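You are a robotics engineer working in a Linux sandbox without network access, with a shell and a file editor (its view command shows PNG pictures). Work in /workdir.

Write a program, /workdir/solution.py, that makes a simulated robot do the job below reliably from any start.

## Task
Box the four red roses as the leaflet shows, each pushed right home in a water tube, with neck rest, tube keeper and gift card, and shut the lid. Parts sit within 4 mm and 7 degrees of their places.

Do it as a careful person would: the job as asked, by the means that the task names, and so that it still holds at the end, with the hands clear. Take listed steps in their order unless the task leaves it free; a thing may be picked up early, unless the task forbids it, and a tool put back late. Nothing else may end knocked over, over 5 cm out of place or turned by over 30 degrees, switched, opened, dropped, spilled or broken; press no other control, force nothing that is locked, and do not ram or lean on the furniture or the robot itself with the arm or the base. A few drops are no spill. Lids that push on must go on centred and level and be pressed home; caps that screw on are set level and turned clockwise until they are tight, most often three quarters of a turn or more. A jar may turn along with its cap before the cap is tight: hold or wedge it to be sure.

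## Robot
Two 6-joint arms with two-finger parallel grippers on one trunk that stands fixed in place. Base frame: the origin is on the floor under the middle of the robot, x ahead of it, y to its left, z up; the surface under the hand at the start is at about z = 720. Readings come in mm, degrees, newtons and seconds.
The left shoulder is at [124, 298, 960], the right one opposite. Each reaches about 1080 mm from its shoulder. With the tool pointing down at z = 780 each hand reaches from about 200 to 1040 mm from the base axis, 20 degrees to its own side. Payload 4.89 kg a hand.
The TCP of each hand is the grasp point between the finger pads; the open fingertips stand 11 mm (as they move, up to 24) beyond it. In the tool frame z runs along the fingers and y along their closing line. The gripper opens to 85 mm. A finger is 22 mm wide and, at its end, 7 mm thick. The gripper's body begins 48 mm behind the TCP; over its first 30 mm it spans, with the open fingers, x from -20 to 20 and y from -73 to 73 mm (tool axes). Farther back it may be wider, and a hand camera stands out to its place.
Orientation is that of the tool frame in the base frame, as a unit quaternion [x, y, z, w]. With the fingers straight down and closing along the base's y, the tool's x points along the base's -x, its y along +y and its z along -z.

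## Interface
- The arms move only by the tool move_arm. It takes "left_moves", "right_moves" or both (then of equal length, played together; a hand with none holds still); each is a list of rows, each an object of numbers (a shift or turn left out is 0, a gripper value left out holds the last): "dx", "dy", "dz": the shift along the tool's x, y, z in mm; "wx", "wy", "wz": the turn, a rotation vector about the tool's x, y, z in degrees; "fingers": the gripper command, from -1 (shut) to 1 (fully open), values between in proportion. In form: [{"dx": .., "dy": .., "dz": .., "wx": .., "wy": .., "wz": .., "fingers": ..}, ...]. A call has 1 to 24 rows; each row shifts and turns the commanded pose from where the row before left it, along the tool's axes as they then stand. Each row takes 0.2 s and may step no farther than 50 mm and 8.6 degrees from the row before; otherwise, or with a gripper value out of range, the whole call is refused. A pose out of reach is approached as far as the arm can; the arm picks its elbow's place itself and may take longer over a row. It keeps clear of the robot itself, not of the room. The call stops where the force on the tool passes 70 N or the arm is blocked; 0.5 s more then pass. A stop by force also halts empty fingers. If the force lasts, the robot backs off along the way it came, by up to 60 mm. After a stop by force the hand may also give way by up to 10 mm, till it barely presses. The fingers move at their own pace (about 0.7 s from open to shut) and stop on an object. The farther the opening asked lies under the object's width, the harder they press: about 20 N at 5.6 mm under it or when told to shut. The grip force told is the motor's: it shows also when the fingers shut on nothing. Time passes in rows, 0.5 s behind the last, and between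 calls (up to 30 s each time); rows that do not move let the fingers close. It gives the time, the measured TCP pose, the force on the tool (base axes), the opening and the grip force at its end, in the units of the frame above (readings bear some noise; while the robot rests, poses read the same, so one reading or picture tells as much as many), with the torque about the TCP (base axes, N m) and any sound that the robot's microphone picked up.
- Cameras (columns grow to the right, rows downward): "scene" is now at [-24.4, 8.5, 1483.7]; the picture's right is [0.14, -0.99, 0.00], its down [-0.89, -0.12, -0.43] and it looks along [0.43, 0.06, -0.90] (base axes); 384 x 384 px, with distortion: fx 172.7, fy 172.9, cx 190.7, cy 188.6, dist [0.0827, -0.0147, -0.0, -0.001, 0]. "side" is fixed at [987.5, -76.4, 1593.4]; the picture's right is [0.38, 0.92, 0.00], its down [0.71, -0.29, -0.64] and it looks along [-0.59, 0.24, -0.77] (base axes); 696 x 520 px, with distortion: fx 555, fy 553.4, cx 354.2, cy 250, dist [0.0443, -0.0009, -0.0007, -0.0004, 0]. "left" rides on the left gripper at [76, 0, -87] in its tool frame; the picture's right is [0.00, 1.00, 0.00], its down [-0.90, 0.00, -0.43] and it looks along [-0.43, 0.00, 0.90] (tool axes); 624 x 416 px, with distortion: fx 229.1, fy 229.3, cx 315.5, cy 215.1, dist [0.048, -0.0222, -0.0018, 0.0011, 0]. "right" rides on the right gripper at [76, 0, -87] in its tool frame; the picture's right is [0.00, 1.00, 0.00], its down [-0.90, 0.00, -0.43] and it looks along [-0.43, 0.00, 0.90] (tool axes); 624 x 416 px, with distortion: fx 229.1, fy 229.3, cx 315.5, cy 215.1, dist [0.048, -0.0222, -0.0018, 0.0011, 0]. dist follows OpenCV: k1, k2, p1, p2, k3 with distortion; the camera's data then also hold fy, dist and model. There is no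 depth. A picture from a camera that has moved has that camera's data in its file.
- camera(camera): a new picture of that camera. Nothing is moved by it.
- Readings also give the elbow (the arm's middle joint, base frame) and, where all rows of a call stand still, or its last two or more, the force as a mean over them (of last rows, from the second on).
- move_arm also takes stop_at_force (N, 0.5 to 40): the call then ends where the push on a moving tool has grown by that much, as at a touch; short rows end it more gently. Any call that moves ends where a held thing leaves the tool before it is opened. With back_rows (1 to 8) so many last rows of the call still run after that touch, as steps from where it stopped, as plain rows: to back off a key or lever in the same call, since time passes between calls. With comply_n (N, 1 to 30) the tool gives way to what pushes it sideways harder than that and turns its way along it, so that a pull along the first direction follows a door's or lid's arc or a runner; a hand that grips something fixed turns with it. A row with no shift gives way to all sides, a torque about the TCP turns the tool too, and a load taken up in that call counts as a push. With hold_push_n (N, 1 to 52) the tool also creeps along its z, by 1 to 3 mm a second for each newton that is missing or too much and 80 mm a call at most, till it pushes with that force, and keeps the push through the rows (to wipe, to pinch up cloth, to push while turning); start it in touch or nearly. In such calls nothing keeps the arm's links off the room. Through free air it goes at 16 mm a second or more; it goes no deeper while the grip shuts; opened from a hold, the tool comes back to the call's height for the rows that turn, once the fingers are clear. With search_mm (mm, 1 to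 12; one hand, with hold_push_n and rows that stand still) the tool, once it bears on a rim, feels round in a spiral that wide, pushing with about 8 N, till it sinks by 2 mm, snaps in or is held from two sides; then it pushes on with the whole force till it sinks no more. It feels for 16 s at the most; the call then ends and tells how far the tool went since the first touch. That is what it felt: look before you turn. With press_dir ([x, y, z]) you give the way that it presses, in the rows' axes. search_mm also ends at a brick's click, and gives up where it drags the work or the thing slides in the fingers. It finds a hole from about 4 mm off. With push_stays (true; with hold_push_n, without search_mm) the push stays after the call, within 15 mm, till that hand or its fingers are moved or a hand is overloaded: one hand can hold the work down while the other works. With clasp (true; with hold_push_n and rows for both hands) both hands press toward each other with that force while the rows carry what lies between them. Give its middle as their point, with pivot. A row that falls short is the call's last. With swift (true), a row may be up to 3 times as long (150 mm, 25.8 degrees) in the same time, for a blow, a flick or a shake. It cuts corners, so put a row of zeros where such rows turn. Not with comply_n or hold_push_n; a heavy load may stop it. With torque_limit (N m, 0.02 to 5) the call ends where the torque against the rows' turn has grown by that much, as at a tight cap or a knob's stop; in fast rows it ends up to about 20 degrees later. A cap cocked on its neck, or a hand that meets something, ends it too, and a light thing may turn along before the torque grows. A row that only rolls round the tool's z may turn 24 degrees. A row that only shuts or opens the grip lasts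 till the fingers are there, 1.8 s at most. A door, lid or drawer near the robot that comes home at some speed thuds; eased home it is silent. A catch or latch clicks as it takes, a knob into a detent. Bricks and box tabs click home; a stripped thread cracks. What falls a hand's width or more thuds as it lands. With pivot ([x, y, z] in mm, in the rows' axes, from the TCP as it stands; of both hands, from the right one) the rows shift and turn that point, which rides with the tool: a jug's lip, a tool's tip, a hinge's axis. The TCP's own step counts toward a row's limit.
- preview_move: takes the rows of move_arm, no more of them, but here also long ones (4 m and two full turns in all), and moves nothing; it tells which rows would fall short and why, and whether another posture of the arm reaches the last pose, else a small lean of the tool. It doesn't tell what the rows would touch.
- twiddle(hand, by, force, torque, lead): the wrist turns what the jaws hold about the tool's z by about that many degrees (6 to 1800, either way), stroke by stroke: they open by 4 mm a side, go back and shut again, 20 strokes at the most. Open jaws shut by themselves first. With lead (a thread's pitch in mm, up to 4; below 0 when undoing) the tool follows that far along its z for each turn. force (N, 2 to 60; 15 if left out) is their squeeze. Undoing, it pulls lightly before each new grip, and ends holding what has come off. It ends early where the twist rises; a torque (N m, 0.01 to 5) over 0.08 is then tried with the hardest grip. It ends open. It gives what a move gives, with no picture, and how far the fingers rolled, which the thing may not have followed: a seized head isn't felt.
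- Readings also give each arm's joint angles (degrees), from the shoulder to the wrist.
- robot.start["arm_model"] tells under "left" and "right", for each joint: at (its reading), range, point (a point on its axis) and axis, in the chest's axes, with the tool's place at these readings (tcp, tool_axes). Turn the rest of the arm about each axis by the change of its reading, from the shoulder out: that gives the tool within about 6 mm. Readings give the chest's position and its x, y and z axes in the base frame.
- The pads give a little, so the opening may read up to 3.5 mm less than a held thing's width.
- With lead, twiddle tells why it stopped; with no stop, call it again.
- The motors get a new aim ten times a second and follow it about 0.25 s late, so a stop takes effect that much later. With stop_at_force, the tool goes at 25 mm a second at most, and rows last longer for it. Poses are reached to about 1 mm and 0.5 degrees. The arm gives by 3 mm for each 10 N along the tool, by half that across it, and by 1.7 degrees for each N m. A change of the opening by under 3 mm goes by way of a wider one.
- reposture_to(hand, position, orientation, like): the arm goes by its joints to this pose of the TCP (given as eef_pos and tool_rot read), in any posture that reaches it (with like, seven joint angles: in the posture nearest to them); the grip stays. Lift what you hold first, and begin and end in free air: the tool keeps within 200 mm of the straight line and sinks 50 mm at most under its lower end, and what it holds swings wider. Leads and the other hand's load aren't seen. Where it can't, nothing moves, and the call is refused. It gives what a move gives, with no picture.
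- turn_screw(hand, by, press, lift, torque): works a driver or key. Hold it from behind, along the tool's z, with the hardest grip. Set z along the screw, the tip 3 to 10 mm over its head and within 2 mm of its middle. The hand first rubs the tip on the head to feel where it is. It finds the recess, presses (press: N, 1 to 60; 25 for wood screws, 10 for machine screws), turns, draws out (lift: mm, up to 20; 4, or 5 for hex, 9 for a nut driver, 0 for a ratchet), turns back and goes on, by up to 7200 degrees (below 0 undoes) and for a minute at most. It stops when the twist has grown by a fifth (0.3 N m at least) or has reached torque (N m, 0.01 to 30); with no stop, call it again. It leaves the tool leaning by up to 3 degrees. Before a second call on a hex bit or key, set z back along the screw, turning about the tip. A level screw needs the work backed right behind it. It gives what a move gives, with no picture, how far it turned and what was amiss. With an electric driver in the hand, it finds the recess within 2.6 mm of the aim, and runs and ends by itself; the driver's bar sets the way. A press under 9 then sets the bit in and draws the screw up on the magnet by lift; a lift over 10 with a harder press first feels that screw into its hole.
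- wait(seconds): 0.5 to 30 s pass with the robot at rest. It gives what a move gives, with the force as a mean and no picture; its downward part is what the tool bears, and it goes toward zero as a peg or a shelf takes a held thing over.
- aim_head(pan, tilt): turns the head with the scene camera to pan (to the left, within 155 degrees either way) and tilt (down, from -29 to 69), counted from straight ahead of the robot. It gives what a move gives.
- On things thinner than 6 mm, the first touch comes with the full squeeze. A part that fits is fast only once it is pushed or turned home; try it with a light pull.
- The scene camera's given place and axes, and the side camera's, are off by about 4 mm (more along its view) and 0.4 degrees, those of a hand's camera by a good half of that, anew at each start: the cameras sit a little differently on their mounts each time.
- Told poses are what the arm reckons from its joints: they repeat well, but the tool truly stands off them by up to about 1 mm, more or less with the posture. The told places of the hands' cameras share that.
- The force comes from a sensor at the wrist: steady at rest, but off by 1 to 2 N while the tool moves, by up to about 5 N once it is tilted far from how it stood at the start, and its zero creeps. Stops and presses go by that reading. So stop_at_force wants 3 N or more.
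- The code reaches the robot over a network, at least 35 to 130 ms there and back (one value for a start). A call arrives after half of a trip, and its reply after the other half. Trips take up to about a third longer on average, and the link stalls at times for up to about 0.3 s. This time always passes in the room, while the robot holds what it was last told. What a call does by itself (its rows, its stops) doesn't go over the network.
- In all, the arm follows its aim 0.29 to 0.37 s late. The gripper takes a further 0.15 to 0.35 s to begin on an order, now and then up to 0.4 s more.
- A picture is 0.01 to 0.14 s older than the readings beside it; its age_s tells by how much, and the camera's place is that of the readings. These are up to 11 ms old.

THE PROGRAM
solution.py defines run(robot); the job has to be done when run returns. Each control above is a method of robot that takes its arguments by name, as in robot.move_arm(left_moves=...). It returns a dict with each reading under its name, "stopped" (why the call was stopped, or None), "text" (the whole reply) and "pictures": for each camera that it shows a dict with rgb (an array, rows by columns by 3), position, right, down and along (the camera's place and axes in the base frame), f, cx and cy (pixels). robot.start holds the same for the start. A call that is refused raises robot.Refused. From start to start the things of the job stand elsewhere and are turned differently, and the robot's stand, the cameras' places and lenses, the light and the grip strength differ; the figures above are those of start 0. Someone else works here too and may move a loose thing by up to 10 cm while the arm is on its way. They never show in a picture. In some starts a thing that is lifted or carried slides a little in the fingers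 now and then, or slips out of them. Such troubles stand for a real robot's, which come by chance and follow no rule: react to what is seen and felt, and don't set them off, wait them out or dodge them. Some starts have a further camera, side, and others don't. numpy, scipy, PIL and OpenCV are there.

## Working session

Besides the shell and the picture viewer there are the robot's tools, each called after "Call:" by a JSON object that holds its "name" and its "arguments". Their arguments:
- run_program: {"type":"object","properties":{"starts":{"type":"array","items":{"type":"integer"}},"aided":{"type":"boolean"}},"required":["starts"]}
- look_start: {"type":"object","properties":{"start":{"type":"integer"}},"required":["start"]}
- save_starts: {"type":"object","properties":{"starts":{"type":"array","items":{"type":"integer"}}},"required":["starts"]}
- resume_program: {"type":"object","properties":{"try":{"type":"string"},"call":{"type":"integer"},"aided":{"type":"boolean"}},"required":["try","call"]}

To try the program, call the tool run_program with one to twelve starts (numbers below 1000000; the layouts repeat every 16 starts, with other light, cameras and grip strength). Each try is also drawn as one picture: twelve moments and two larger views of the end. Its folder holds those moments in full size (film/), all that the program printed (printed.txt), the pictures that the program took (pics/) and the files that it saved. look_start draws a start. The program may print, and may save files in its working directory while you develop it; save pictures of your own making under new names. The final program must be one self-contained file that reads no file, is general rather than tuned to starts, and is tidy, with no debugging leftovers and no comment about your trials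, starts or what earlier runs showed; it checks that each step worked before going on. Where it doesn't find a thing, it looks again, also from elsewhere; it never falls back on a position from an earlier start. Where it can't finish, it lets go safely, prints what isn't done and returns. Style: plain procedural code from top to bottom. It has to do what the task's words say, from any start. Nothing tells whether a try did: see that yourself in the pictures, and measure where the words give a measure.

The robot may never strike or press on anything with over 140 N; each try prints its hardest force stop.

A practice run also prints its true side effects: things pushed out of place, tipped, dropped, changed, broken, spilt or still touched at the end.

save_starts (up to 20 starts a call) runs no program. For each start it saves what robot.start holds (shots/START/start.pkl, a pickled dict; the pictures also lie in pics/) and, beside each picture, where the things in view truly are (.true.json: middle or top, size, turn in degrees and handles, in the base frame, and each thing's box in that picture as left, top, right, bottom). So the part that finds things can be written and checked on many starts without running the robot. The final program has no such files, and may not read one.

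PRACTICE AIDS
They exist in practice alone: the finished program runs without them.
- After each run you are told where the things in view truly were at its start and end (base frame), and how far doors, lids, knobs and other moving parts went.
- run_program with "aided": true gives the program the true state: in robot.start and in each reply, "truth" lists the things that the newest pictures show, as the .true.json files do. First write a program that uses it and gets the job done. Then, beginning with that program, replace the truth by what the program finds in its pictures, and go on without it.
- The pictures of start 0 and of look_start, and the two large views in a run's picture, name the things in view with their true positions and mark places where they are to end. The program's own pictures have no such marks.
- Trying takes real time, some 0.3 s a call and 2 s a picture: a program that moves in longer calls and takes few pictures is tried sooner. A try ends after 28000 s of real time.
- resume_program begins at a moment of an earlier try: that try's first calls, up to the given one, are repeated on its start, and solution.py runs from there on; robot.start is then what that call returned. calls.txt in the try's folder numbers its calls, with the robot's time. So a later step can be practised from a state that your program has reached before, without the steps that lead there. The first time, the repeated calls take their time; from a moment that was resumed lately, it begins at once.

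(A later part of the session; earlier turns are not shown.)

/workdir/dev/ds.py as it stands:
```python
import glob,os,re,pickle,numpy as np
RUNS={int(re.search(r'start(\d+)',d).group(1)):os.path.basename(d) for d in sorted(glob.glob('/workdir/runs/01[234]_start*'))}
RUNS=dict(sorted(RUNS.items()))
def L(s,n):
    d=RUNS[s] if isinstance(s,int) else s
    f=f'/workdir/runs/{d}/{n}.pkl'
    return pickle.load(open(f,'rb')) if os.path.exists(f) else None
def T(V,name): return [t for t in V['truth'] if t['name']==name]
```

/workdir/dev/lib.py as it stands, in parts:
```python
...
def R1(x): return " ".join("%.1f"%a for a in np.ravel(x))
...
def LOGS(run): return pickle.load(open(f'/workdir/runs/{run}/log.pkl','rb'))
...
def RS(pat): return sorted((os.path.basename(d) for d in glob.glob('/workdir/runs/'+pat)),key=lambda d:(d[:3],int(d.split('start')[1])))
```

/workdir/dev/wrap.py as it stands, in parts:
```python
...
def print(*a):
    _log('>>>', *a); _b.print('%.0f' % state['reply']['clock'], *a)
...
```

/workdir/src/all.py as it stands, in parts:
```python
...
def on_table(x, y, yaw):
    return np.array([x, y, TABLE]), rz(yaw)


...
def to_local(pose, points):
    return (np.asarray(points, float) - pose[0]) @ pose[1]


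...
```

View /workdir/pics/a.png

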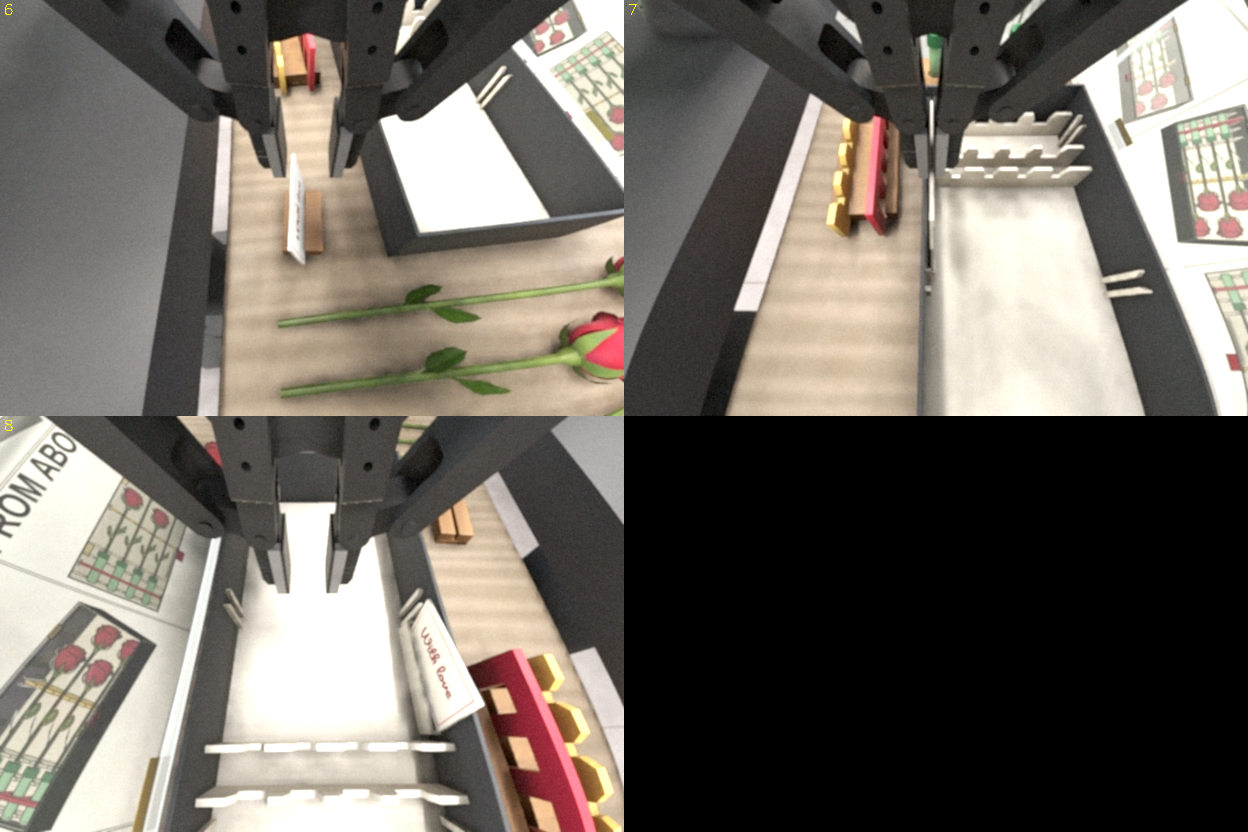

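```bash
cd /workdir; grep -h "touch pocket_card" runs/0{19,20,21,22,23,24,25,26,27}_*/out.txt | wc -l; grep "touch pocket_card" runs/0{19,20,21,22,23,24,25,26,27}_*/out.txt | cut -c6-90; cd dev; python score.py '027_*'; python score.py '024_*'; cat score.py
```

```text
29
020_start1/out.txt:  63.5   touch pocket_card left -0.6 -0.0 -3.7 
020_start1/out.txt:  70.5   touch pocket_card left -0.3 -0.1 -3.6 
020_start10/out.txt:  72.8   touch pocket_card left 0.6 0.2 -3.8 
020_start22/out.txt:  63.6   touch pocket_card left -0.3 -0.1 -3.7 
020_start22/out.txt:  71.1   touch pocket_card left -0.0 -0.4 -3.2 
020_start4/out.txt:  60.4   touch pocket_card left -0.6 0.5 -3.8 
020_start4/out.txt:  67.5   touch pocket_card left -0.5 -0.3 -3.4 
020_start8/out.txt:  68.4   touch pocket_card left -0.2 -0.1 -4.0 
020_start8/out.txt:  71.5   touch pocket_card left -0.8 0.6 -3.9 
024_start21/out.txt:  65.8   touch pocket_card left 0.5 -0.1 -3.5 
024_start21/out.txt:  70.0   touch pocket_card left 0.0 0.4 -3.7 
024_start23/out.txt:  65.1   touch pocket_card left -1.0 -0.7 -3.3 
024_start25/out.txt:  65.4   touch pocket_card left 0.3 -0.2 -3.5 
024_start25/out.txt:  68.5   touch pocket_card left 0.4 0.2 -3.5 
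024_start28/out.txt:  72.8   touch pocket_card left 0.3 -0.4 -3.2 
024_start28/out.txt:  75.8   touch pocket_card left -0.1 0.2 -3.1 
024_start29/out.txt:  66.5   touch pocket_card left -1.2 -0.5 -3.6 
024_start29/out.txt:  70.9   touch pocket_card left -1.0 0.2 -3.6 
024_start31/out.txt:  66.0   touch pocket_card left -0.4 -0.7 -3.6 
024_start31/out.txt:  69.2   touch pocket_card left 0.4 0.3 -3.9 
025_start2/out.txt: 175.8   touch pocket_card left 0.5 -0.5 -3.5 
025_start2/out.txt: 183.5   touch pocket_card left -0.3 0.1 -3.5 
025_start2/out.txt: 187.7   touch pocket_card left 0.2 -0.5 -3.3 
025_start2/out.txt: 195.4   touch pocket_card left -0.6 -0.4 -3.6 
025_start2/out.txt: 199.8   touch pocket_card left -0.5 0.0 -3.3 
025_start2/out.txt: 203.9   touch pocket_card left -0.1 -0.4 -3.6 
025_start2/out.txt: 332.3   touch pocket_card left -0.0 -0.4 -4.0 
025_start2/out.txt: 335.3   touch pocket_card left -0.6 0.0 -3.9 
027_start37/out.txt:  58.8   touch pocket_card left -0.1 0.2 -3.4 
027_start32 | rest 1.2 0.5 -0.2 | eper 0.9 -1.0 -0.2 | card 0.4 -0.8 -0.2 | tubes (-139 49 30) (-139 16 32) (-138 -18 30) (-138 -51 32) | roses (-33 51 30) (2 17 30) (-33 -17 30) (3 -51 30)
027_start33 | rest 0.2 1.2 -0.2 | eper -1.0 -0.5 -0.2 | card -0.9 -1.1 -0.2 | tubes (-138 51 30) (-139 17 32) (-137 -18 30) (-138 -51 32) | roses (-32 51 30) (1 18 30) (-32 -17 30) (3 -51 30)
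027_start34 | rest -0.8 0.6 -0.2 | eper -0.1 0.1 -0.2 | card -1.1 0.2 -0.2 | tubes (-138 51 30) (-138 18 32) (-140 -17 30) (-140 -50 32) | roses (-33 51 30) (2 18 30) (-34 -17 30) (1 -51 30)
027_start35 | rest 0.2 -0.2 -0.2 | eper -1.0 -0.5 -0.2 | card -1.7 -0.5 -0.2 | tubes (-138 52 30) (-139 17 32) (-139 -18 30) (-140 -51 32) | roses (-32 52 30) (1 17 30) (-33 -17 30) (1 -51 30)
027_start36 | rest 0.2 0.6 -0.2 | eper -1.2 0.3 -0.2 | card -0.2 -0.7 -0.2 | tubes (-139 52 30) (-139 18 32) (-139 -16 30) (-140 -50 32) | roses (-33 52 30) (1 18 30) (-34 -16 30) (2 -50 30)
027_start37 | rest -124.8 -166.0 1.8 | eper 31.0 -130.0 1.8 | card 2.7 -1.3 8.8 | tubes (-246 65 46) (-244 19 46) (-243 -27 46) (-241 -73 46) | roses (225 -19 13) (311 -19 13) (268 -54 14) (354 -54 14)
027_start38 | rest 0.2 1.2 -0.2 | eper -0.0 0.5 -0.2 | card 0.1 -1.1 -0.2 | tubes (-138 52 30) (-138 18 32) (-139 -17 30) (-137 -51 32) | roses (-32 51 30) (3 19 30) (-33 -17 30) (4 -51 30)
027_start39 | rest 0.2 -0.0 -0.2 | eper 0.0 0.0 -0.2 | card -0.3 0.7 -0.2 | tubes (-137 52 30) (-137 17 32) (-137 -17 30) (-137 -50 32) | roses (-31 51 30) (3 16 30) (-31 -18 30) (3 -51 30)
027_start40 | rest 0.2 1.2 -0.2 | eper -0.0 0.5 -0.2 | card 0.1 -0.1 -0.2 | tubes (-137 53 30) (-137 18 32) (-137 -17 30) (-136 -49 32) | roses (-31 52 30) (4 18 30) (-31 -16 30) (4 -50 30)
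027_start41 | rest 1.2 0.1 -0.2 | eper -0.4 -1.7 -0.2 | card -0.5 -1.4 -0.2 | tubes (-138 51 30) (-138 17 32) (-138 -18 30) (-138 -51 32) | roses (-32 51 30) (3 17 30) (-33 -17 30) (2 -51 30)
027_start42 | rest 0.2 0.4 -0.2 | eper -0.1 0.9 -0.2 | card 0.4 0.2 -0.2 | tubes (-138 52 30) (-139 18 32) (-138 -17 30) (-139 -50 32) | roses (-33 52 30) (2 18 30) (-33 -16 30) (2 -51 30)
027_start43 | rest 0.2 1.0 -0.2 | eper -1.0 2.0 -0.2 | card -1.3 0.7 -0.2 | tubes (-138 53 30) (-139 19 32) (-140 -15 30) (-140 -49 32) | roses (-32 53 30) (2 18 30) (-34 -15 30) (1 -50 30)
024_start19 | rest 0.2 -0.2 -0.2 | eper -0.0 0.5 -0.2 | card -0.7 -0.6 -0.2 | tubes (-139 51 30) (-138 18 32) (-137 -18 30) (-139 -50 32) | roses (-34 52 30) (2 17 30) (-31 -17 30) (2 -51 30)
024_start20 | rest 0.1 1.6 -0.2 | eper -0.2 0.4 -0.2 | card -0.3 0.3 -0.2 | tubes (-138 51 30) (-139 18 32) (-138 -17 30) (-139 -51 32) | roses (-33 52 30) (1 19 30) (-32 -16 30) (2 -51 30)
024_start21 | rest 0.2 -0.0 -0.2 | eper 0.0 0.0 -0.2 | card -0.3 -1.3 -0.2 | tubes (-138 50 30) (-138 17 32) (-139 -18 30) (-139 -51 32) | roses (-33 51 30) (2 18 30) (-33 -17 30) (2 -52 30)
024_start23 | rest -0.8 1.0 -0.2 | eper -1.0 0.0 -0.2 | card -1.3 -1.3 -0.2 | tubes (-139 52 30) (-139 16 32) (-139 -18 30) (-139 -50 32) | roses (-34 53 30) (1 17 30) (-33 -17 30) (2 -51 30)
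024_start24 | rest 0.2 1.2 -0.2 | eper -1.0 -0.5 -0.2 | card 0.1 -0.1 -0.2 | tubes (-137 52 30) (-137 17 32) (-138 -18 30) (-138 -51 32) | roses (-31 51 30) (3 18 30) (-32 -17 30) (2 -50 30)
024_start25 | rest 0.3 -0.9 -0.2 | eper 0.6 -1.6 -0.2 | card 0.4 -0.3 -0.2 | tubes (-139 50 30) (-139 16 32) (-140 -18 30) (-139 -53 32) | roses (-34 50 30) (2 15 30) (-33 -19 30) (2 -53 30)
024_start26 | rest 1.2 0.5 -0.2 | eper -0.1 0.9 -0.2 | card 0.4 0.2 -0.2 | tubes (-137 52 30) (-139 18 32) (-137 -18 30) (-137 -50 32) | roses (-31 53 30) (2 17 30) (-32 -17 30) (4 -50 30)
024_start27 | rest 0.2 1.0 -0.2 | eper -1.0 0.0 -0.2 | card -0.3 0.7 -0.2 | tubes (-139 51 30) (-138 17 32) (-138 -16 30) (-137 -51 32) | roses (-33 52 30) (2 18 30) (-32 -15 30) (3 -51 30)
024_start28 | rest 0.2 -0.2 -0.2 | eper -0.4 0.9 -0.2 | card -1.0 1.5 -0.2 | tubes (-140 50 30) (-140 18 32) (-139 -17 30) (-140 -50 32) | roses (-35 51 30) (2 17 30) (-34 -16 30) (1 -51 30)
024_start29 | rest 0.2 0.2 -0.2 | eper -0.3 1.1 -0.2 | card 0.1 -0.5 -0.2 | tubes (-138 52 30) (-139 18 32) (-137 -16 30) (-139 -49 32) | roses (-31 51 30) (1 17 30) (-32 -17 30) (1 -51 30)
024_start30 | rest 1.2 0.2 -0.2 | eper -0.0 0.5 -0.2 | card 0.1 0.9 -0.2 | tubes (-137 51 30) (-138 18 32) (-139 -16 30) (-139 -50 32) | roses (-31 50 30) (2 16 30) (-34 -18 30) (2 -51 30)
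024_start31 | rest 0.2 0.2 -0.2 | eper -0.0 1.5 -0.2 | card 1.1 1.0 -0.2 | tubes (-137 54 30) (-138 19 32) (-139 -15 30) (-139 -49 32) | roses (-32 52 30) (2 17 30) (-33 -17 30) (1 -51 30)
from lib import *
import sys
PL={'neck rest':[(11.8,0,23.2)],'tube keeper':[(-145,0,31.2)],'gift card':[(-42.7,-78.7,31.2)]}
for run in RS(sys.argv[1]):
    Lg=LOGS(run);last={}
    for l in Lg:
        if l[5]:
            g={}
            for t in l[5]: g.setdefault(t['name'],[]).append(t)
            b=g.get('long rose box')
            if not b: continue
            box=on_table(*b[0]['centre'][:2],b[0]['yaw'])
            for k,ts in g.items():
                if len(ts)>=len(last.get(k,(0,[]))[1]): last[k]=(l[1],[to_local(box,t['centre']) for t in ts],ts)
    s=run
    for k,p in PL.items(): s+=' | %s %s'%(k[-4:],R1(last[k][1][0]-p[0]))
    s+=' | tubes '+' '.join('(%.0f %.0f %.0f)'%tuple(p) for p in sorted(last['water tube'][1],key=lambda p:-p[1]))
    s+=' | roses '+' '.join('(%.0f %.0f %.0f)'%tuple(p) for p in sorted(last['long red rose'][1]+last['short red rose'][1],key=lambda p:-p[1]))
    print(s)
```

```bash
cd /workdir; cat src/e_g.py
```

```text
# ---------------------------------------------------------------- a flat part that has fallen

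def hand_points(gap):
    """Points on the outside of the gripper and its camera, in the tool's frame."""
    backs = np.r_[0:100:6, 100:200:15]
    widths = np.interp(backs, (0, 36, 45, 72, 110), (11, 11, 19, 20, 42))
    outers = np.interp(backs, (0, 30, 45, 60, 90, 110), np.r_[gap / 2 + np.array([7, 13, 25, 32, 32]), 42])
    points = [(x, side * y, fingertip(gap) - back) for back, width, outer in zip(backs, widths, outers)
              for x in np.linspace(-width, width, 7) for y in np.linspace(gap / 2, outer, 4) for side in (1, -1)]
    return np.r_[points, [CAMERA + (x, y, 12) for x in (-15, 15) for y in (-25, 0, 25)]]


def obstacles(part):
    """What is known to be in the way of taking a part, as blocks (pose, half sizes)."""
    def block(middle, half, axes=np.eye(3)):
        return compose(state['box'], (np.array(middle, float), axes)), half

    table, stand = (on_table(0, 0, 0), (2000, 2000, 0)), (on_table(0, 0, 0), (160, 700, 70))
    lid_and_behind = block((0, 115.5, 142) + rx(68) @ (0, 0, -300), (400, 160, 304), rx(68))
    tubes = to_local(state['box'], [tube[0] for tube in state['tubes']]) * (1, 1, 0)
    rack = block((tubes.min(0) + tubes.max(0)) / 2, np.ptp(tubes, axis=0) / 2 + (28, 28, 37 if part is KEEPER else 86))
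    blocks = [table, stand, lid_and_behind, rack]
    for side in (1, -1):
        blocks += [block((0, side * 82.5, 0), (BOX_OUTER[0], 2, BOX_RIM)),
                   block((side * 181.5, 0, 0), (2, BOX_OUTER[1], BOX_RIM))]
    blocks += [block((u, 0, 0), (2, BOX_INNER[1], 34)) for u in (-168, -121, -94.5)]
    for other in FLAT_PARTS:
        home, size = state['homes'].get(other['name']), (other['length'] / 2, 4, other['height'] / 2)
        if home:
            blocks.append(((np.r_[home[0][:2], TABLE + other['holder'][2]], upright(home)[1]), other['holder']))
        if other['name'] in state['done']:
            blocks.append((compose(state['box'], other['place']), size))
        elif home and other is not part:
            blocks.append((home, size))
    return blocks


def clearance(pose, points, blocks):
    world = to_world(pose, points)
    return min((np.abs(to_local(block, world)) - half).max(-1).min() for block, half in blocks)


def backed(tool, by):
    return shifted(tool, -by * tool[1][:, 2])


def survey(part, near):
    """Looks at a place from all sides that can be reached, for a part that lies there."""
    u, v, _ = to_local(state['box'], near)
    places = [(u + du, v + dv, height, tilt) for du, dv, height, tilt in
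              ((90, -20, 240, 15), (0, 120, 270, 35), (-90, -20, 240, 15), (0, -130, 250, -5))]
    return fit_fallen(list(look_around([place for place in places if clearance(
        viewpoint(place[:3], tilt=place[3]), hand_points(85), obstacles(part)) > 25])), part, near)


def find_anywhere(part):
    tried = []
    for view in look_around(FRONT_VIEWS + ((-80, 40, 400, 10), (80, 40, 400, 10))):
        for other in FLAT_PARTS:
            if other is not part and other['name'] not in state['homes']:
                pose, agreement = find_standing(view, other)
                if agreement > 0.7:
                    state['homes'][other['name']] = pose
        found = [points.mean(0) for points in marks(view, part, TABLE + 30)]
        for near in [near for near in found if near[0] > 165 and distance(near, state['box'][0]) < 330
                     and to_local(state['box'], near)[1] < BOX_OUTER[1] + 10][:2]:
            if all(distance(near, other) > 40 for other in tried):
                tried.append(near)
                pose, agreement = survey(part, near)
                if agreement > 0.55:
                    return pose
    raise Setback('it is not in sight')


def facing_forward(pose):
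    """A flat part's pose, or that of its other face, whichever keeps the right hand nearer its forward heading."""
    return pose[0], pose[1] @ rz(180 * (pose[1][0, 0] > 0.3))


def pinch_free(part, pose, tool):
    """Takes a part by its top edge, along the tool's axis; the pose is the one it will have between the pads."""
    move(backed(tool, 30))
    settle(backed(tool, 30))
    move(tool, step=5, touch=4)
    if to_local(tool, hand_pose()[0])[2] < -3:
        back_away(30)
        raise Setback('the fingers met something')
    grip(part['thickness'], pose)
    if part['name'] in state['homes']:
        home = holding_at(state['homes'][part['name']])
        state['held']['right']['trail'] = [home, raised(home, TABLE + 160)]


def pinch_fallen(part, pose, blocks):
    """Takes a part that stands or leans with its top edge free; returns whether there was room for that."""
    gap, pose = part['thickness'] + 8, facing_forward(pose)
    for depth, along, twist in product((part['depth'], 9), part['pinches'], (0, 10, -10, 20, -20, 28, -28)):
        axes, reach = pose[1] @ rx(twist), (part['height'] - depth) / 2
        between = (to_world(pose, (0, 0, reach)) - reach * axes[:, 2], axes)
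        tool = pinch_pose(part, between, along, depth)
        if (axes[2, 2] > 0.6 and min(clearance(backed(tool, by), hand_points(gap), blocks) for by in (0, 25)) > 1
                and reachable(*way_to(backed(tool, 60)), tool)):
            set_gap(gap)
            travel(backed(tool, 60))
            pinch_free(part, between, tool)
            move(backed(hand_pose(), 25), step=8)
            carry(raised(hand_pose(), TABLE + 160), step=25)
            return True
    return False


def free_pinch(part, pose, tool, gap):
    """Where along its top edge a part can be pinched while another hand holds it with that tool pose, if anywhere."""
    other = KDTree(to_world(tool, hand_points(gap)))
    for along in part['pinches']:
        if other.query(to_world(pinch_pose(part, pose, along), hand_points(20)), distance_upper_bound=10)[0].min() > 10:
            return along


def edge_grips(part, pose, blocks):
    """Yields grips (tool pose, width, opening) that span a lying part and leave room for a pinch at its top."""
    into = -pose[1][:, 1] * np.sign(pose[1][2, 1])
    for lean, (axis, x, z, width, gap), side in product((0, 15, -15, 27, -27), part['spans'], (1, -1)):
        closing = side * pose[1][:, axis]
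        axes = np.c_[np.cross(closing, into), closing, into] @ ry(lean)
        tool = backed((to_world(pose, (x, 0, z)), axes), fingertip(gap))
        if (axes[2, 2] < -0.65 and axes[0, 0] < 0.5
                and all(clearance(backed(tool, by), hand_points(gap), blocks) > 2 for by in (4, 25))
                and free_pinch(part, pose, tool, gap) is not None):
            yield tool, width, gap


def offering(tool, pose):
    """The left hand's way from a grip on a lying part to holding it upright before the right hand, if in reach."""
    grasp = compose(inverse(tool), pose)
    place = np.array([min(state['box'][0][0], 420), 40, TABLE + 330])
    for towards in (-60, -40, -75):
        offer = compose((place, rz(towards - 90 * np.sign(grasp[1][2, 1]))), inverse(grasp))
        level = offer[0] + (0, 60, 0), rz(towards) @ ry(90) @ rz(-towards) @ offer[1]
        way = [raised(backed(tool, 25), TABLE + 260), (level[0], DOWN), level, offer]
        if reachable(*way_to(backed(tool, 60), 'left'), tool, *way, hand='left'):
            return way


def span_lying(pose, tool, width, gap):
    """Sets the left hand's fingertips down on either side of a lying part and shuts them."""
    set_gap(gap, 'left')
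    travel(backed(tool, 60), 'left')
    clear = move(backed(tool, 14), step=10, touch=5, hand='left')
    if clear:
        settle(backed(tool, 14), 'left')
        clear = move(backed(tool, -8), step=2, touch=3.5, hand='left')
    if to_local(tool, hand_pose('left')[0])[2] < -6:
        raise Setback('the fingers met something')
    if not clear:
        settle(backed((hand_pose('left')[0], tool[1]), 0.5 * (fingertip(width) - fingertip(gap))), 'left')
    grip(width, pose, 'left')


def hand_over(part, pose, grips):
    """The left hand picks a lying part up and holds it upright, and the right one takes it from there.

    Returns whether any of the grips was within reach."""
    travel(RIGHT_ASIDE)
    state['left_out'] = True
    move(*LEFT_ASIDE[::-1], hand='left')
    for tool, width, gap in grips:
        way = offering(tool, pose)
        if way:
            break
    else:
        clear_hands()
        return False
    span_lying(pose, tool, width, gap)
    along = free_pinch(part, pose, tool, gap)
    carry(backed(hand_pose('left'), 25), step=8, hand='left')
    carry(*way, hand='left')
    pose = facing_forward(held_pose('left'))
    along *= np.sign(pose[1][:, 0] @ held_pose('left')[1][:, 0])
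    set_gap(20)
    hover = backed(pinch_pose(part, upright(pose), along), 60)
    away = unit(hand_pose('left')[1][:, 2] * (1, 1, 0))
    move(shifted(hover, 200 * away + 30 * UP))
    views = []
    for aside in (110, 60, 0):
        move(shifted(hover, aside * away + (30 - aside / 4) * UP))
        views.append(look())
    pose, agreement = fit_shape(views, part, pose, [4, 6, 3, 4, 4, 4], (16, 10, 6, 3), pose[1])
    if agreement < 0.4:
        raise Setback('it is not in the left hand')
    pinch_free(part, pose, pinch_pose(part, pose, along))
    set_gap(gap, 'left')
    move(shifted(hand_pose(), 40 * hand_pose('left')[1][:, 2]), step=10)
    move(shifted(hand_pose(), 240 * away))
    move(*way[:0:-1], *LEFT_ASIDE, hand='left')
    state['left_out'] = False
    return True


def ways_out(part, pose, blocks):
    """Yields (point, shift): where to set the fingertips, and how to move them, to free a part that is hemmed in.

    A leaning part is laid flat, by its top edge or by a push at its end. A lying one is pushed by its edge,
    or drawn along by its face."""
    lying = abs(pose[1][2, 1]) > 0.7
    face = to_world(pose, (0, 0, part['press_at'] if lying else part['height'] / 2 * np.sign(pose[1][2, 2])))
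    if in_box(pose[0]) or not lying:
        way = -state['box'][1][:, 1] * (np.sign(to_local(state['box'], pose[0])[1]) if in_box(pose[0]) else 1)
        tips = [(face + off * way, by * way) for by, off in product((25, 40), (0, 6))]
        ends = [(np.r_[(pose[0] - (part['length'] / 2 + 12) * along + 9 * way)[:2], TABLE], 35 * along)
                for along in (upright(pose)[1][:, 0], -upright(pose)[1][:, 0]) if not in_box(pose[0])]
        yield from tips + ends if abs(pose[1][2, 1]) < 0.3 else ends + tips
        return
    flat = np.r_[pose[0][:2], TABLE + 3], upright(pose)[1] @ rx(90 * np.sign(pose[1][2, 1]))
    for by in (25, 45, 70, 100):
        for angle, quarter in product((0, 15, 75, 30, 60, 45), (0, 90, 180, 270)):
            x, _, z = ry(angle + quarter)[:, 0]
            way = flat[1] @ (x, 0, z)
            room = [clearance(shifted(flat, share * by * way + 5 * UP), part['points'], blocks[1:])
                    for share in (0, 0.25, 0.5, 0.75, 1)]
            if min(room) > min(room[0], 0) - 1.5 and room[-1] > -1.5 and any(edge_grips(part, shifted(flat, by * way), blocks)):
                behind = 12 + 6 * abs(2 * x * z) + 0.5 / max(abs(x) / part['length'], abs(z) / part['height'])
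                yield flat[0] - behind * way - 3 * UP, (by + 5) * way
                if way @ pose[1][:, 1] * np.sign(pose[1][2, 1]) < 0.05:
                    yield face, by * way


def shoves(part, pose, blocks):
    """Yields (tool pose, shift) for those ways out that the shut hand has room for."""
    for point, shift in ways_out(part, pose, blocks):
        ahead = rz(heading(shift))
        for lean, yaw in product((0, 15, 25, 35), (0, 180, 90, -90)):
            axes = ahead @ ry(lean) @ rz(yaw) @ DOWN
            tool = backed((point + ahead @ ry(lean) @ (8 * (lean > 0), 0, 0), axes), FINGERTIP)
            way = [shifted(tool, 6 * UP + share * shift) for share in (0, 0.5, 1)]
            if (axes[0, 0] < 0.5 and min(clearance(on_way, hand_points(0), blocks) for on_way in way) > 1
                    and reachable(*way_to(shifted(tool, 40 * UP)), *way)):
                yield tool, shift
                break


def shove(tool, shift):
    set_gap(0)
    travel(shifted(tool, 40 * UP))
    move(shifted(tool, -10 * UP), step=3, touch=3)
    play(rows_along([shifted(hand_pose(), shift)], 'right', 4, 8), 'right', hold_push_n=4, press_dir=list(-UP @ tool[1]))
    move(shifted(hand_pose(), 60 * UP), step=15)


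def take_fallen(part):
    """Takes a part however it lies. Returns False, and leaves it, if it stands in its holder."""
    if not state['tubes']:
        find_tube(len(LANES))
    pose, in_vain = find_anywhere(part), state['again'] - 1
    for _ in range(5):
        if pose[1][2, 2] > np.cos(np.radians(part['lean'] + 6)) and abs(pose[0][2] - TABLE - 6.5 - part['height'] / 2) < 3:
            return False
        blocks = obstacles(part)
        grips = list(edge_grips(part, pose, blocks))
        first = (state['again'] - 1) % max(len(grips), 1)
        if pinch_fallen(part, pose, blocks) or (grips and hand_over(part, pose, grips[first:] + grips[:first])):
            return True
        choices = list(islice(shoves(part, pose, blocks), in_vain + 1))
        if not choices:
            raise Setback('there is no room to get at it')
        tool, shift = choices[in_vain % len(choices)]
        shove(tool, shift)
        before = pose[0]
        pose, agreement = survey(part, before + shift)
        if agreement < 0.55:
            pose = find_anywhere(part)
        in_vain = (in_vain + 1) * int(distance(pose[0], before) < 10)
    raise Setback('it cannot be gripped as it lies')
```

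```bash
cd /workdir; cat src/f_rose.py src/h_run.py
```

```text
# ---------------------------------------------------------------- roses

ROSE_VIEWS = ((290, -90, 420, 17), (290, -170, 420, 10), (130, -90, 420, 20), (400, -60, 420, 15),
              (-100, -100, 420, 15), (250, -260, 420, 5))
TUBE_VIEWS = ((-230, -50, 330, 15), (-150, -20, 340, 30), (-230, -160, 360, 15), (-320, -60, 340, 15),
              (-200, 20, 380, 5), (-100, -200, 380, 10))


def find_tube(count):
    """Of the count tubes that are left, the one nearest to the robot, with a view of it."""
    best = ([], None)
    for view in look_around(TUBE_VIEWS):
        best = max(best, (find_tubes(view), view), key=lambda found: len(found[0]))
        if len(best[0]) >= count:
            break
    if not best[0]:
        raise Setback('no water tube is in sight')
    state['tubes'] = max(state['tubes'], best[0], key=len)
    return min(best[0], key=lambda tube: tube[0][0]), best[1]


def find_rose(length, count):
    """Of the count roses that are left, one of this length: one that has fallen, else the farthest from the box."""
    roses = []
    for view in look_around(ROSE_VIEWS):
        roses = max(roses, find_roses(view), key=lambda found: (any(rose['length'] == length for rose in found), len(found)))
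        if len(roses) >= count and any(rose['length'] == length for rose in roses):
            break
    before, state['tips'] = state['tips'], [rose['pose'][0] for rose in roses]
    roses = [rose for rose in roses if rose['length'] == length]
    if not roses:
        raise Setback('no such rose is in sight')
    return max(roses, key=lambda rose: (rose['tubed'], all(distance(rose['pose'][0], tip) > 8 for tip in before),
                                        to_local(state['box'], rose['pose'][0])[0]))


def grip_point(pose):
    return to_world(pose, (GRIP_AT, 0, 0))


def way_off_box(pose):
    """How far to its left (below 0: right) a lying rose has to go for the hand to clear the box."""
    asides = np.arange(-62.0, 63)
    points = to_world(upright(pose), [[(GRIP_AT + x, y, 0) for x in (0, 40, 80)] for y in asides])
    blocked = asides[in_box(points).any(-1)]
    nearest = min(blocked, key=abs, default=62)
    return -np.sign(nearest) * (62 - abs(nearest))


def stem_tool(pose, roll):
    """The tool's pose for taking a lying stem: leaning towards the head, so that the camera sees the cut end."""
    axes = upright(pose)[1] @ rx(roll) @ ry(30) @ DOWN
    return grip_point(pose) - 21 * axes[:, 2], axes


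def measure_rose(rose, roll):
    """Looks at a rose from close above and from beside, for its line, its height and its cut end."""
    tool = stem_tool(rose['pose'], roll)
    side = -tool[1][:, 1] * (np.sign(roll) or 1)
    views = [look_from(shifted(tool, 60 * side - 100 * tool[1][:, 2]))]
    move(shifted(tool, -60 * tool[1][:, 2]))
    views.append(look())
    rose, _ = fit_rose(views[1:], rose, [4 * rose['tubed'], 5, 0, 0, 0, 3], (8, 5, 3))
    rose, agreement = fit_rose(views, rose, [4 * rose['tubed'], 5, 8, 0, 3, 3], (10, 6, 4, 2.5))
    flat = lying_rose(rose['pose'][0], heading(rose['pose'][1][:, 0]), rose['length'])
    rose['flat'] = not rose['tubed'] and grip_point(rose['pose'])[2] < grip_point(flat)[2] + 3
    if rose['flat']:
        rose, _ = fit_rose(views[1:], {**rose, 'pose': flat}, [0, 2, 0, 0, 0, 1], (3, 2))
    end = 0 if rose['tubed'] else lying_cut_end(views[1], rose['pose'])
    if agreement < 0.5 or abs(end) > 25:
        raise Setback('it has moved')
    return {**rose, 'pose': shifted(rose['pose'], end * rose['pose'][1][:, 0])}


def take_rose(rose):
    """Grips a rose between its cut end and its leaves; one that lies against the box is first drawn aside."""
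    set_gap(16)
    for last in (False, False, True):
        aside = way_off_box(rose['pose'])
        roll = 0.0 if abs(aside) < 8 else -0.9 * (aside - 5 * np.sign(aside))
        rose = measure_rose(rose, roll)
        tool = stem_tool(rose['pose'], roll)
        move(shifted(tool, -40 * tool[1][:, 2]))
        move(shifted(tool, -8 * tool[1][:, 2]), step=15, touch=6)
        settle(shifted(tool, -8 * tool[1][:, 2]))
        move(shifted(tool, 4 * tool[1][:, 2] * rose['flat']), step=2, touch=3.5)
        if to_local(tool, hand_pose()[0])[2] < -5:
            raise Setback('the fingers met something')
        settle((hand_pose()[0] + 0.5 * UP, tool[1]))
        grip(2 * STEM_RADIUS, rose['pose'])
        if roll == 0 or last:
            break
        start, shift = hand_pose(), aside * upright(rose['pose'])[1][:, 1]
        move(shifted(start, 2 * UP), shifted(start, shift + 2 * UP), shifted(start, shift), step=8)
        set_gap(16)
        back_away(60)
        rose['pose'] = shifted(rose['pose'], shift)
    # The pads bring the stem into their middle.
    tip, axes = state['held']['right']['grasp']
    stem = unit(axes[:, 0] * (1, 0, 1))
    state['held']['right']['grasp'] = tip * (1, 0, 1), np.c_[stem, (0, 1, 0), np.cross(stem, (0, 1, 0))]
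    carry(shifted(hand_pose(), 30 * UP), step=10)
    carry(shifted(hand_pose(), 35 * UP + 20 * rose['pose'][1][:, 0]))
    if not rose['tubed']:
        end = held_cut_end(look(), held_pose())
        if abs(end) > 6:
            raise Setback('it has slid in the fingers')
        state['held']['right']['grasp'] = compose(state['held']['right']['grasp'], (np.array([end, 0, 0]), np.eye(3)))
    point = grip_point(held_pose())
    carry(rose_at(np.r_[point[:2], TABLE + 180], heading(held_pose()[1][:, 0]), 4),
          rose_at((max(point[0], 330), point[1], TABLE + 230), 0, 40), rose_at(waypoint(), 0, 50))
    return rose


def rose_at(point, yaw, rise, roll=0.0):
    """The tool's pose that has the held rose's grip point there, its head towards yaw and raised by rise."""
    axes = rz(yaw) @ ry(-rise) @ rx(roll)
    return holding_at((point - GRIP_AT * axes[:, 0], axes))


def waypoint():
    """A point before the open lid, where a held rose has room to swing."""
    return np.array([max(state['box'][0][0] - 40, 390), state['box'][0][1] - 20, TABLE + 230])


def push_into_tube(tube, tube_view):
    """Stands the held rose over a tube, pushes it in until it snaps home, and lifts both out."""
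    def above(mouth, height, aside=(0, 0)):
        return rose_at(mouth + rz(yaw) @ (*aside, GRIP_AT + height), yaw, 90)

    def check_grip(view):
        if abs(held_cut_end(view, held_pose())) > 1.6:
            raise Setback('it has slid in the fingers')

    mouth = np.r_[tube[0][:2], RACKED_MOUTH]
    for yaw in (30, 45, 60, 75, 90):
        way = [rose_at(waypoint() + (0, 60, 0), yaw, 80), above(mouth, 44)]
        if reachable(*way, above(mouth, -80)):
            break
    else:
        raise Setback('the tube is out of reach')
    carry(*way)
    move(above(mouth, 14))
    view = look()
    check_grip(view)
    tube, _ = fit_shape([view, tube_view], TUBE, tube, [5, 5, 8, 0, 0, 0], (12, 8, 5, 3), keep=tube_top)
    mouth = to_world(tube, (TUBE_MOUTH, 0, 0))
    mouth[2] = min(RACKED_MOUTH, LOOSE_MOUTH, key=lambda z: abs(z - mouth[2]))
    tube, agreement = fit_shape([view], TUBE, standing_tube(mouth), [5, 5, 0, 0, 0, 0], keep=tube_top)
    if agreement < 0.3:
        raise Setback('the tube has moved')
    mouth = to_world(tube, (TUBE_MOUTH, 0, 0))
    state['snapped'] = False
    for aside in ((0, 0), (2.5, 0), (-2.5, 0), (0, 2.5), (0, -2.5)):
        move(above(mouth, 10, aside))
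        settle(above(mouth, 10, aside))
        if move(above(mouth, -12, aside), step=4, touch=4):
            break
        move(above(mouth, 14, aside), step=10)
        check_grip(look())
    else:
        raise Setback('the stem does not go into the tube')
    for _ in range(2):
        if move(above(mouth, -56), step=5, touch=4):
            break
    for force in (10, 14):
        if not state['snapped']:
            move(above(mouth, -72), step=2, touch=force)
    move(above(mouth, -20), step=10)
    move(above(mouth, 44), step=20)
    if not state['snapped']:
        raise Setback('the stem did not snap home')
    move(way[0], rose_at(waypoint(), 0, 50))
    del state['held']['right']['trail'][-len(way):]


def lane_pose(lane):
    return compose(state['box'], (np.array([-164.5, LANES[lane], 30.5]), np.eye(3)))


def tube_offset(lane, view):
    """How far (u, v) the tube in a lane lies off its place; infinite where there is none."""
    place = lane_pose(lane)
    pose, agreement = fit_shape([view], TUBE, place, [5, 3, 0, 0, 0, 2], axes=place[1])
    return to_local(place, to_world(pose, (26, 0, 0)))[:2] - (26, 0) if agreement > 0.4 else np.full(2, np.inf)


def lay_rose(lane):
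    """Lays the held rose in its lane, going by how its tube now sits in the hand."""
    def above(height):
        return rose_at(grip_point(lane_pose(lane)) + height * UP, yaw, 0, (20, 0, 0, -12)[lane])

    yaw = heading(state['box'][1][:, 0])
    carry(rose_at((state['box'][0][0] - 10, grip_point(lane_pose(lane))[1], TABLE + 200), yaw, 35), above(100))
    for _ in range(4):
        view = hover_over_box(lambda: above(50))
        pose = held_pose()
        seen, agreement = fit_edges(lambda trial: [outline_edges(view, TUBE, trial, None)],
                                    lambda change: moved_at_grip(pose, change), [5, 1, 2, 0, 6, 1], (12, 8, 5, 3))
        if agreement < 0.45:
            raise Setback('its tube is not on it')
        along = to_local(pose, grip_point(seen))[0] - GRIP_AT
        droop = np.degrees(np.arcsin(-(seen[1][:, 0] @ pose[1][:, 2])))
        held = state['held']['right']
        held['grasp'] = moved_at_grip(held['grasp'], np.array([along, 0, 0, 0, droop * (abs(droop) > 2.5), 0]))
        move(above(35), step=10)
        settle(above(35))
        move(above(-4), step=4, touch=3.5)
        if hand_pose()[0][2] > above(7)[0][2]:
            continue
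        laid = hand_pose()
        set_gap(13)
        back_away(30)
        move(shifted(hand_pose(), (-10, 0, 70)), step=15)
        if (np.abs(tube_offset(lane, look())) < (4.5, 6)).all():
            return
        move(shifted(laid, -30 * laid[1][:, 2]), step=15)
        move(laid, step=5, touch=4)
        grip(2 * STEM_RADIUS, hand_pose())
        state['held']['right'] = held
    raise Setback('it does not settle in its lane')


def box_rose(lane):
    left = len(LANES) - lane
    rose = find_rose(ROSE_LENGTHS[lane], left)
    tube = None if rose['tubed'] else find_tube(left)
    take_rose(rose)
    if tube:
        push_into_tube(*tube)
    lay_rose(lane)


# ---------------------------------------------------------------- lid

def at_lid_tab(angle, gap):
    """The tool's pose that has the lid's tab between the open fingers, with the lid open by that angle."""
    edge = np.array([0, BOX_OUTER[1], BOX_RIM]) + rx(-angle) @ (0, -185, 0)
    fingers = rx(-np.clip(angle, 58, 100))
    return compose(state['box'], (edge + fingers @ (0, 11 - FINGERTIP, gap / 2), fingers @ rx(-90)))


def shut_lid():
    """Leads the lid down by its tab, which rests on the lower finger."""
    view = inspect(KEEPER['place'][0][0])
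    if not all((np.abs(tube_offset(lane, view)) < 5).all() for lane in range(len(LANES))):
        raise Setback('a tube is out of its place')
    tool = at_lid_tab(111, 14)
    set_gap(30)
    move(raised(hand_pose(), TABLE + 330), (state['box'][0] + 340 * UP, DOWN), (state['box'][0] + 340 * UP, tool[1]),
         shifted(tool, -70 * tool[1][:, 2]), shifted(tool, -40 * tool[1][:, 2]))
    box_stays(look())
    if not move(at_lid_tab(111, 14), step=8, touch=4):
        raise Setback('the fingers met something')
    set_gap(14)
    move(*(at_lid_tab(angle, 14) for angle in (100, 90, 75)), step=10, touch=6)
    play([{**row, 'fingers': 36 / 42.5 - 1} for row in rows_along([at_lid_tab(65, 36)], 'right', 10, 8)], 'right')
    move(*(at_lid_tab(angle, 36) for angle in (55, 45, 35, 25, 15)), step=8, touch=6)
    move(*(at_lid_tab(angle, 36) for angle in (8, 3, 0, -3)), step=1.5, touch=6)
    clear = shifted(hand_pose(), -12 * state['box'][1][:, 1])
    move(clear, shifted(clear, 90 * UP), step=10)
    shut = compose(state['box'], (np.array([0, -92.5, 65.5]), np.eye(3)))
    tab, agreement = fit_shape([look()], LID_TAB, shut, [3, 0, 10, 0, 0, 0], (10, 6, 3), shut[1])
    if agreement < 0.35 or tab[0][2] > shut[0][2] + 8:
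        raise Setback('the lid is not shut')


# ---------------------------------------------------------------- the job

def let_go():
    """Puts back what the hands hold and lifts them clear."""
    for hand in ('right', 'left'):
        try:
            if hand in state['held']:
                put_back(hand)
            move(raised(hand_pose(hand), TABLE + 200), step=25, hand=hand)
            if hand == 'right' and state['left_out']:
                move(RIGHT_ASIDE)
        except (Setback, state['robot'].Refused) as trouble:
            print(f'The {hand} hand could not be cleared: {trouble}.')


def clear_hands():
    for hand in ('left', 'right'):
        set_gap(85, hand)
        move(raised((hand_pose(hand)[0], DOWN), TABLE + 380), hand=hand)
    move(*LEFT_ASIDE, hand='left')
    state['left_out'] = False


def attempt(name, step, *arguments):
    """Does a step, beginning it again after a setback; returns whether it got done."""
    for go in range(GOES):
        try:
            state['again'] = go
            if state['left_out']:
                clear_hands()
            if state['box_moved']:
                find_box()
            step(*arguments)
            return True
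        except (Setback, state['robot'].Refused) as trouble:
            print(f'{name}: {trouble}.')
            let_go()
    return False


def run(robot):
    state.update(robot=robot, reply=robot.start, mount={}, white={}, held={}, homes={}, done=[], tips=[], tubes=[],
                 left_out=True, calibrated=False, box_moved=False, snapped=False)
    steps = [('finding the box', find_box), ('gift card', box_part, CARD), ('neck rest', box_part, NECK_REST)]
    steps += [(f'rose {lane + 1}', box_rose, lane) for lane in range(len(LANES))]
    steps += [('tube keeper', box_part, KEEPER), ('lid', shut_lid)]
    while steps and attempt(*steps[0]):
        state['done'].append(steps.pop(0)[0])
    let_go()
    print('Not done: ' + ', '.join(step[0] for step in steps) if steps else 'The roses are boxed and the lid is shut.')
```

```bash
cd /workdir/dev; cat > t2.py <<'E'
from lib import *
rows=[]
for run in RS('020_*')+RS('024_*')+RS('027_*'):
    Lg=LOGS(run);out=[]
    for i,l in enumerate(Lg):
        if l[2].startswith('pocket_card/move') and l[5] and l[3][0][2]<818:
            c=[x for x in l[5] if x['name']=='gift card'];b=[x for x in l[5] if x['name']=='long rose box']
            if c and b:
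                box=on_table(*b[0]['centre'][:2],b[0]['yaw']);p=to_local(box,c[0]['centre'])-(-42.7,-78.7,31.2)
                out.append('%s%s'%(R1(p),' X' if l[6] else ' ok'))
    print(run,' | '.join(out))
E
python t2.py
```

```text
020_start0 -0.9 -0.1 16.8 ok
020_start1 -0.9 -0.1 19.8 X | -2.9 -0.1 19.8 X | 0.1 -1.1 15.8 ok
020_start3 -0.7 0.4 16.8 ok
020_start4 -0.3 1.3 19.8 X | -2.3 1.2 19.8 X | 0.8 -0.6 14.8 ok
020_start5 -0.3 -0.3 15.8 ok
020_start6 -0.9 -0.1 15.8 ok
020_start8 -1.9 -0.1 19.8 X | -2.9 -0.1 19.8 X | 0.1 -1.1 15.8 ok
020_start10 2.4 -0.8 19.8 X | 1.4 0.2 15.8 ok
020_start11 -0.3 0.7 15.8 ok
020_start14 0.1 -0.1 15.8 ok
020_start15 -0.9 0.9 16.8 ok
020_start22 -1.9 0.9 19.8 X | -3.9 -0.1 18.8 X | 0.1 -0.1 15.8 ok
024_start19 -0.7 -0.6 15.8 ok
024_start20 -1.3 0.3 15.8 ok
024_start21 -2.3 -1.3 19.8 X | -2.3 -1.3 19.8 X | -0.3 -1.3 16.8 ok
024_start23 -1.3 0.7 19.8 X | -1.3 -1.3 16.8 ok
024_start24 0.1 -1.1 17.8 ok
024_start25 -1.9 0.4 19.8 X | -2.9 -0.7 19.8 X | -0.9 0.5 16.8 ok
024_start26 0.4 0.2 13.8 ok
024_start27 -0.3 0.7 16.8 ok
024_start28 -1.9 -0.6 19.8 X | -2.9 -0.7 19.8 X | -0.9 -0.5 16.8 ok
024_start29 -0.4 1.8 19.8 X | -1.4 0.9 19.8 X | 1.5 -1.3 16.8 ok
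024_start30 0.1 0.9 16.8 ok
024_start31 -0.9 0.9 19.8 X | -1.9 -0.1 19.8 X | 1.1 1.0 15.8 ok
027_start32 -0.9 0.9 15.8 ok
027_start33 -0.9 -1.1 16.8 ok
027_start34 -1.1 0.2 15.8 ok
027_start35 -0.7 0.4 15.8 ok
027_start36 0.7 0.4 15.8 ok
027_start37 -1.3 -1.3 19.8 X
027_start38 -0.9 -1.1 15.8 ok
027_start39 -1.3 0.7 15.8 ok
027_start40 0.1 -1.1 15.8 ok
027_start41 -0.9 -0.5 15.8 ok
027_start42 0.4 1.2 15.8 ok
027_start43 -0.3 0.7 15.8 ok
```

```bash
cd /workdir/dev; cat ed.py; cat drop2.py; cat ../mk.sh
```

```text
def sub(f,a,b):
    f='/workdir/src/'+f if '/' not in f else '/workdir/'+f
    s=open(f).read();assert s.count(a)==1,(f,a,s.count(a));open(f,'w').write(s.replace(a,b))
def between(f,a,b,new):
    f='/workdir/src/'+f;s=open(f).read();i=s.index(a);j=s.index(b,i) if b else len(s);open(f,'w').write(s[:i]+new+s[j:])

# ---- drop survey
import random as _rnd
_play = play; _D = {'n': None}
def play(rows, hand, **kw):
    if hand in state['held'] and _D['n'] is not None and 'carry' in [f.name for f in _tb.extract_stack()]:
        if _D['n'] < len(rows):
            rows[_D['n']]['fingers'] = (state['held'][hand]['width'] + 4) / 42.5 - 1; _log('DROP at row', _D['n'], 'from', _r(hand_pose(hand)[0])); _D['n'] = None
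            call('move_arm', **{hand + '_moves': rows[:24]}); set_gap(16, hand); raise Setback('it slipped out of the fingers')
        _D['n'] -= len(rows)
    return _play(rows, hand, **kw)
def run(robot):
    state.update(robot=robot, reply=robot.start, mount={}, white={}, held={}, homes={}, done=[], tips=[], tubes=[], left_out=True, calibrated=False, box_moved=False, snapped=False, again=False)
    _rnd.seed(int(robot.start['pictures']['scene']['rgb'].sum()))
    attempt('box', find_box)
    try:
        for part in PARTS:
            _D['n'] = _rnd.randrange(4, 11)
            if not attempt(part['name'], box_part, part): break
            state['done'].append(part['name'])
    except Exception: _OUT.write(_tb.format_exc()); _OUT.flush()
    _pk.dump(_LOG, open('log.pkl', 'wb'))
GOES = 4
PARTS = (NECK_REST, KEEPER)
GOES = 3
#!/bin/sh
cd /workdir
cat src/[a-z]_*.py > solution.py
[ "$1" = final ] || cat dev/wrap.py $1 >> solution.py
python -m py_compile solution.py && (python -m pyflakes solution.py 2>/dev/null; wc -l solution.py)
```

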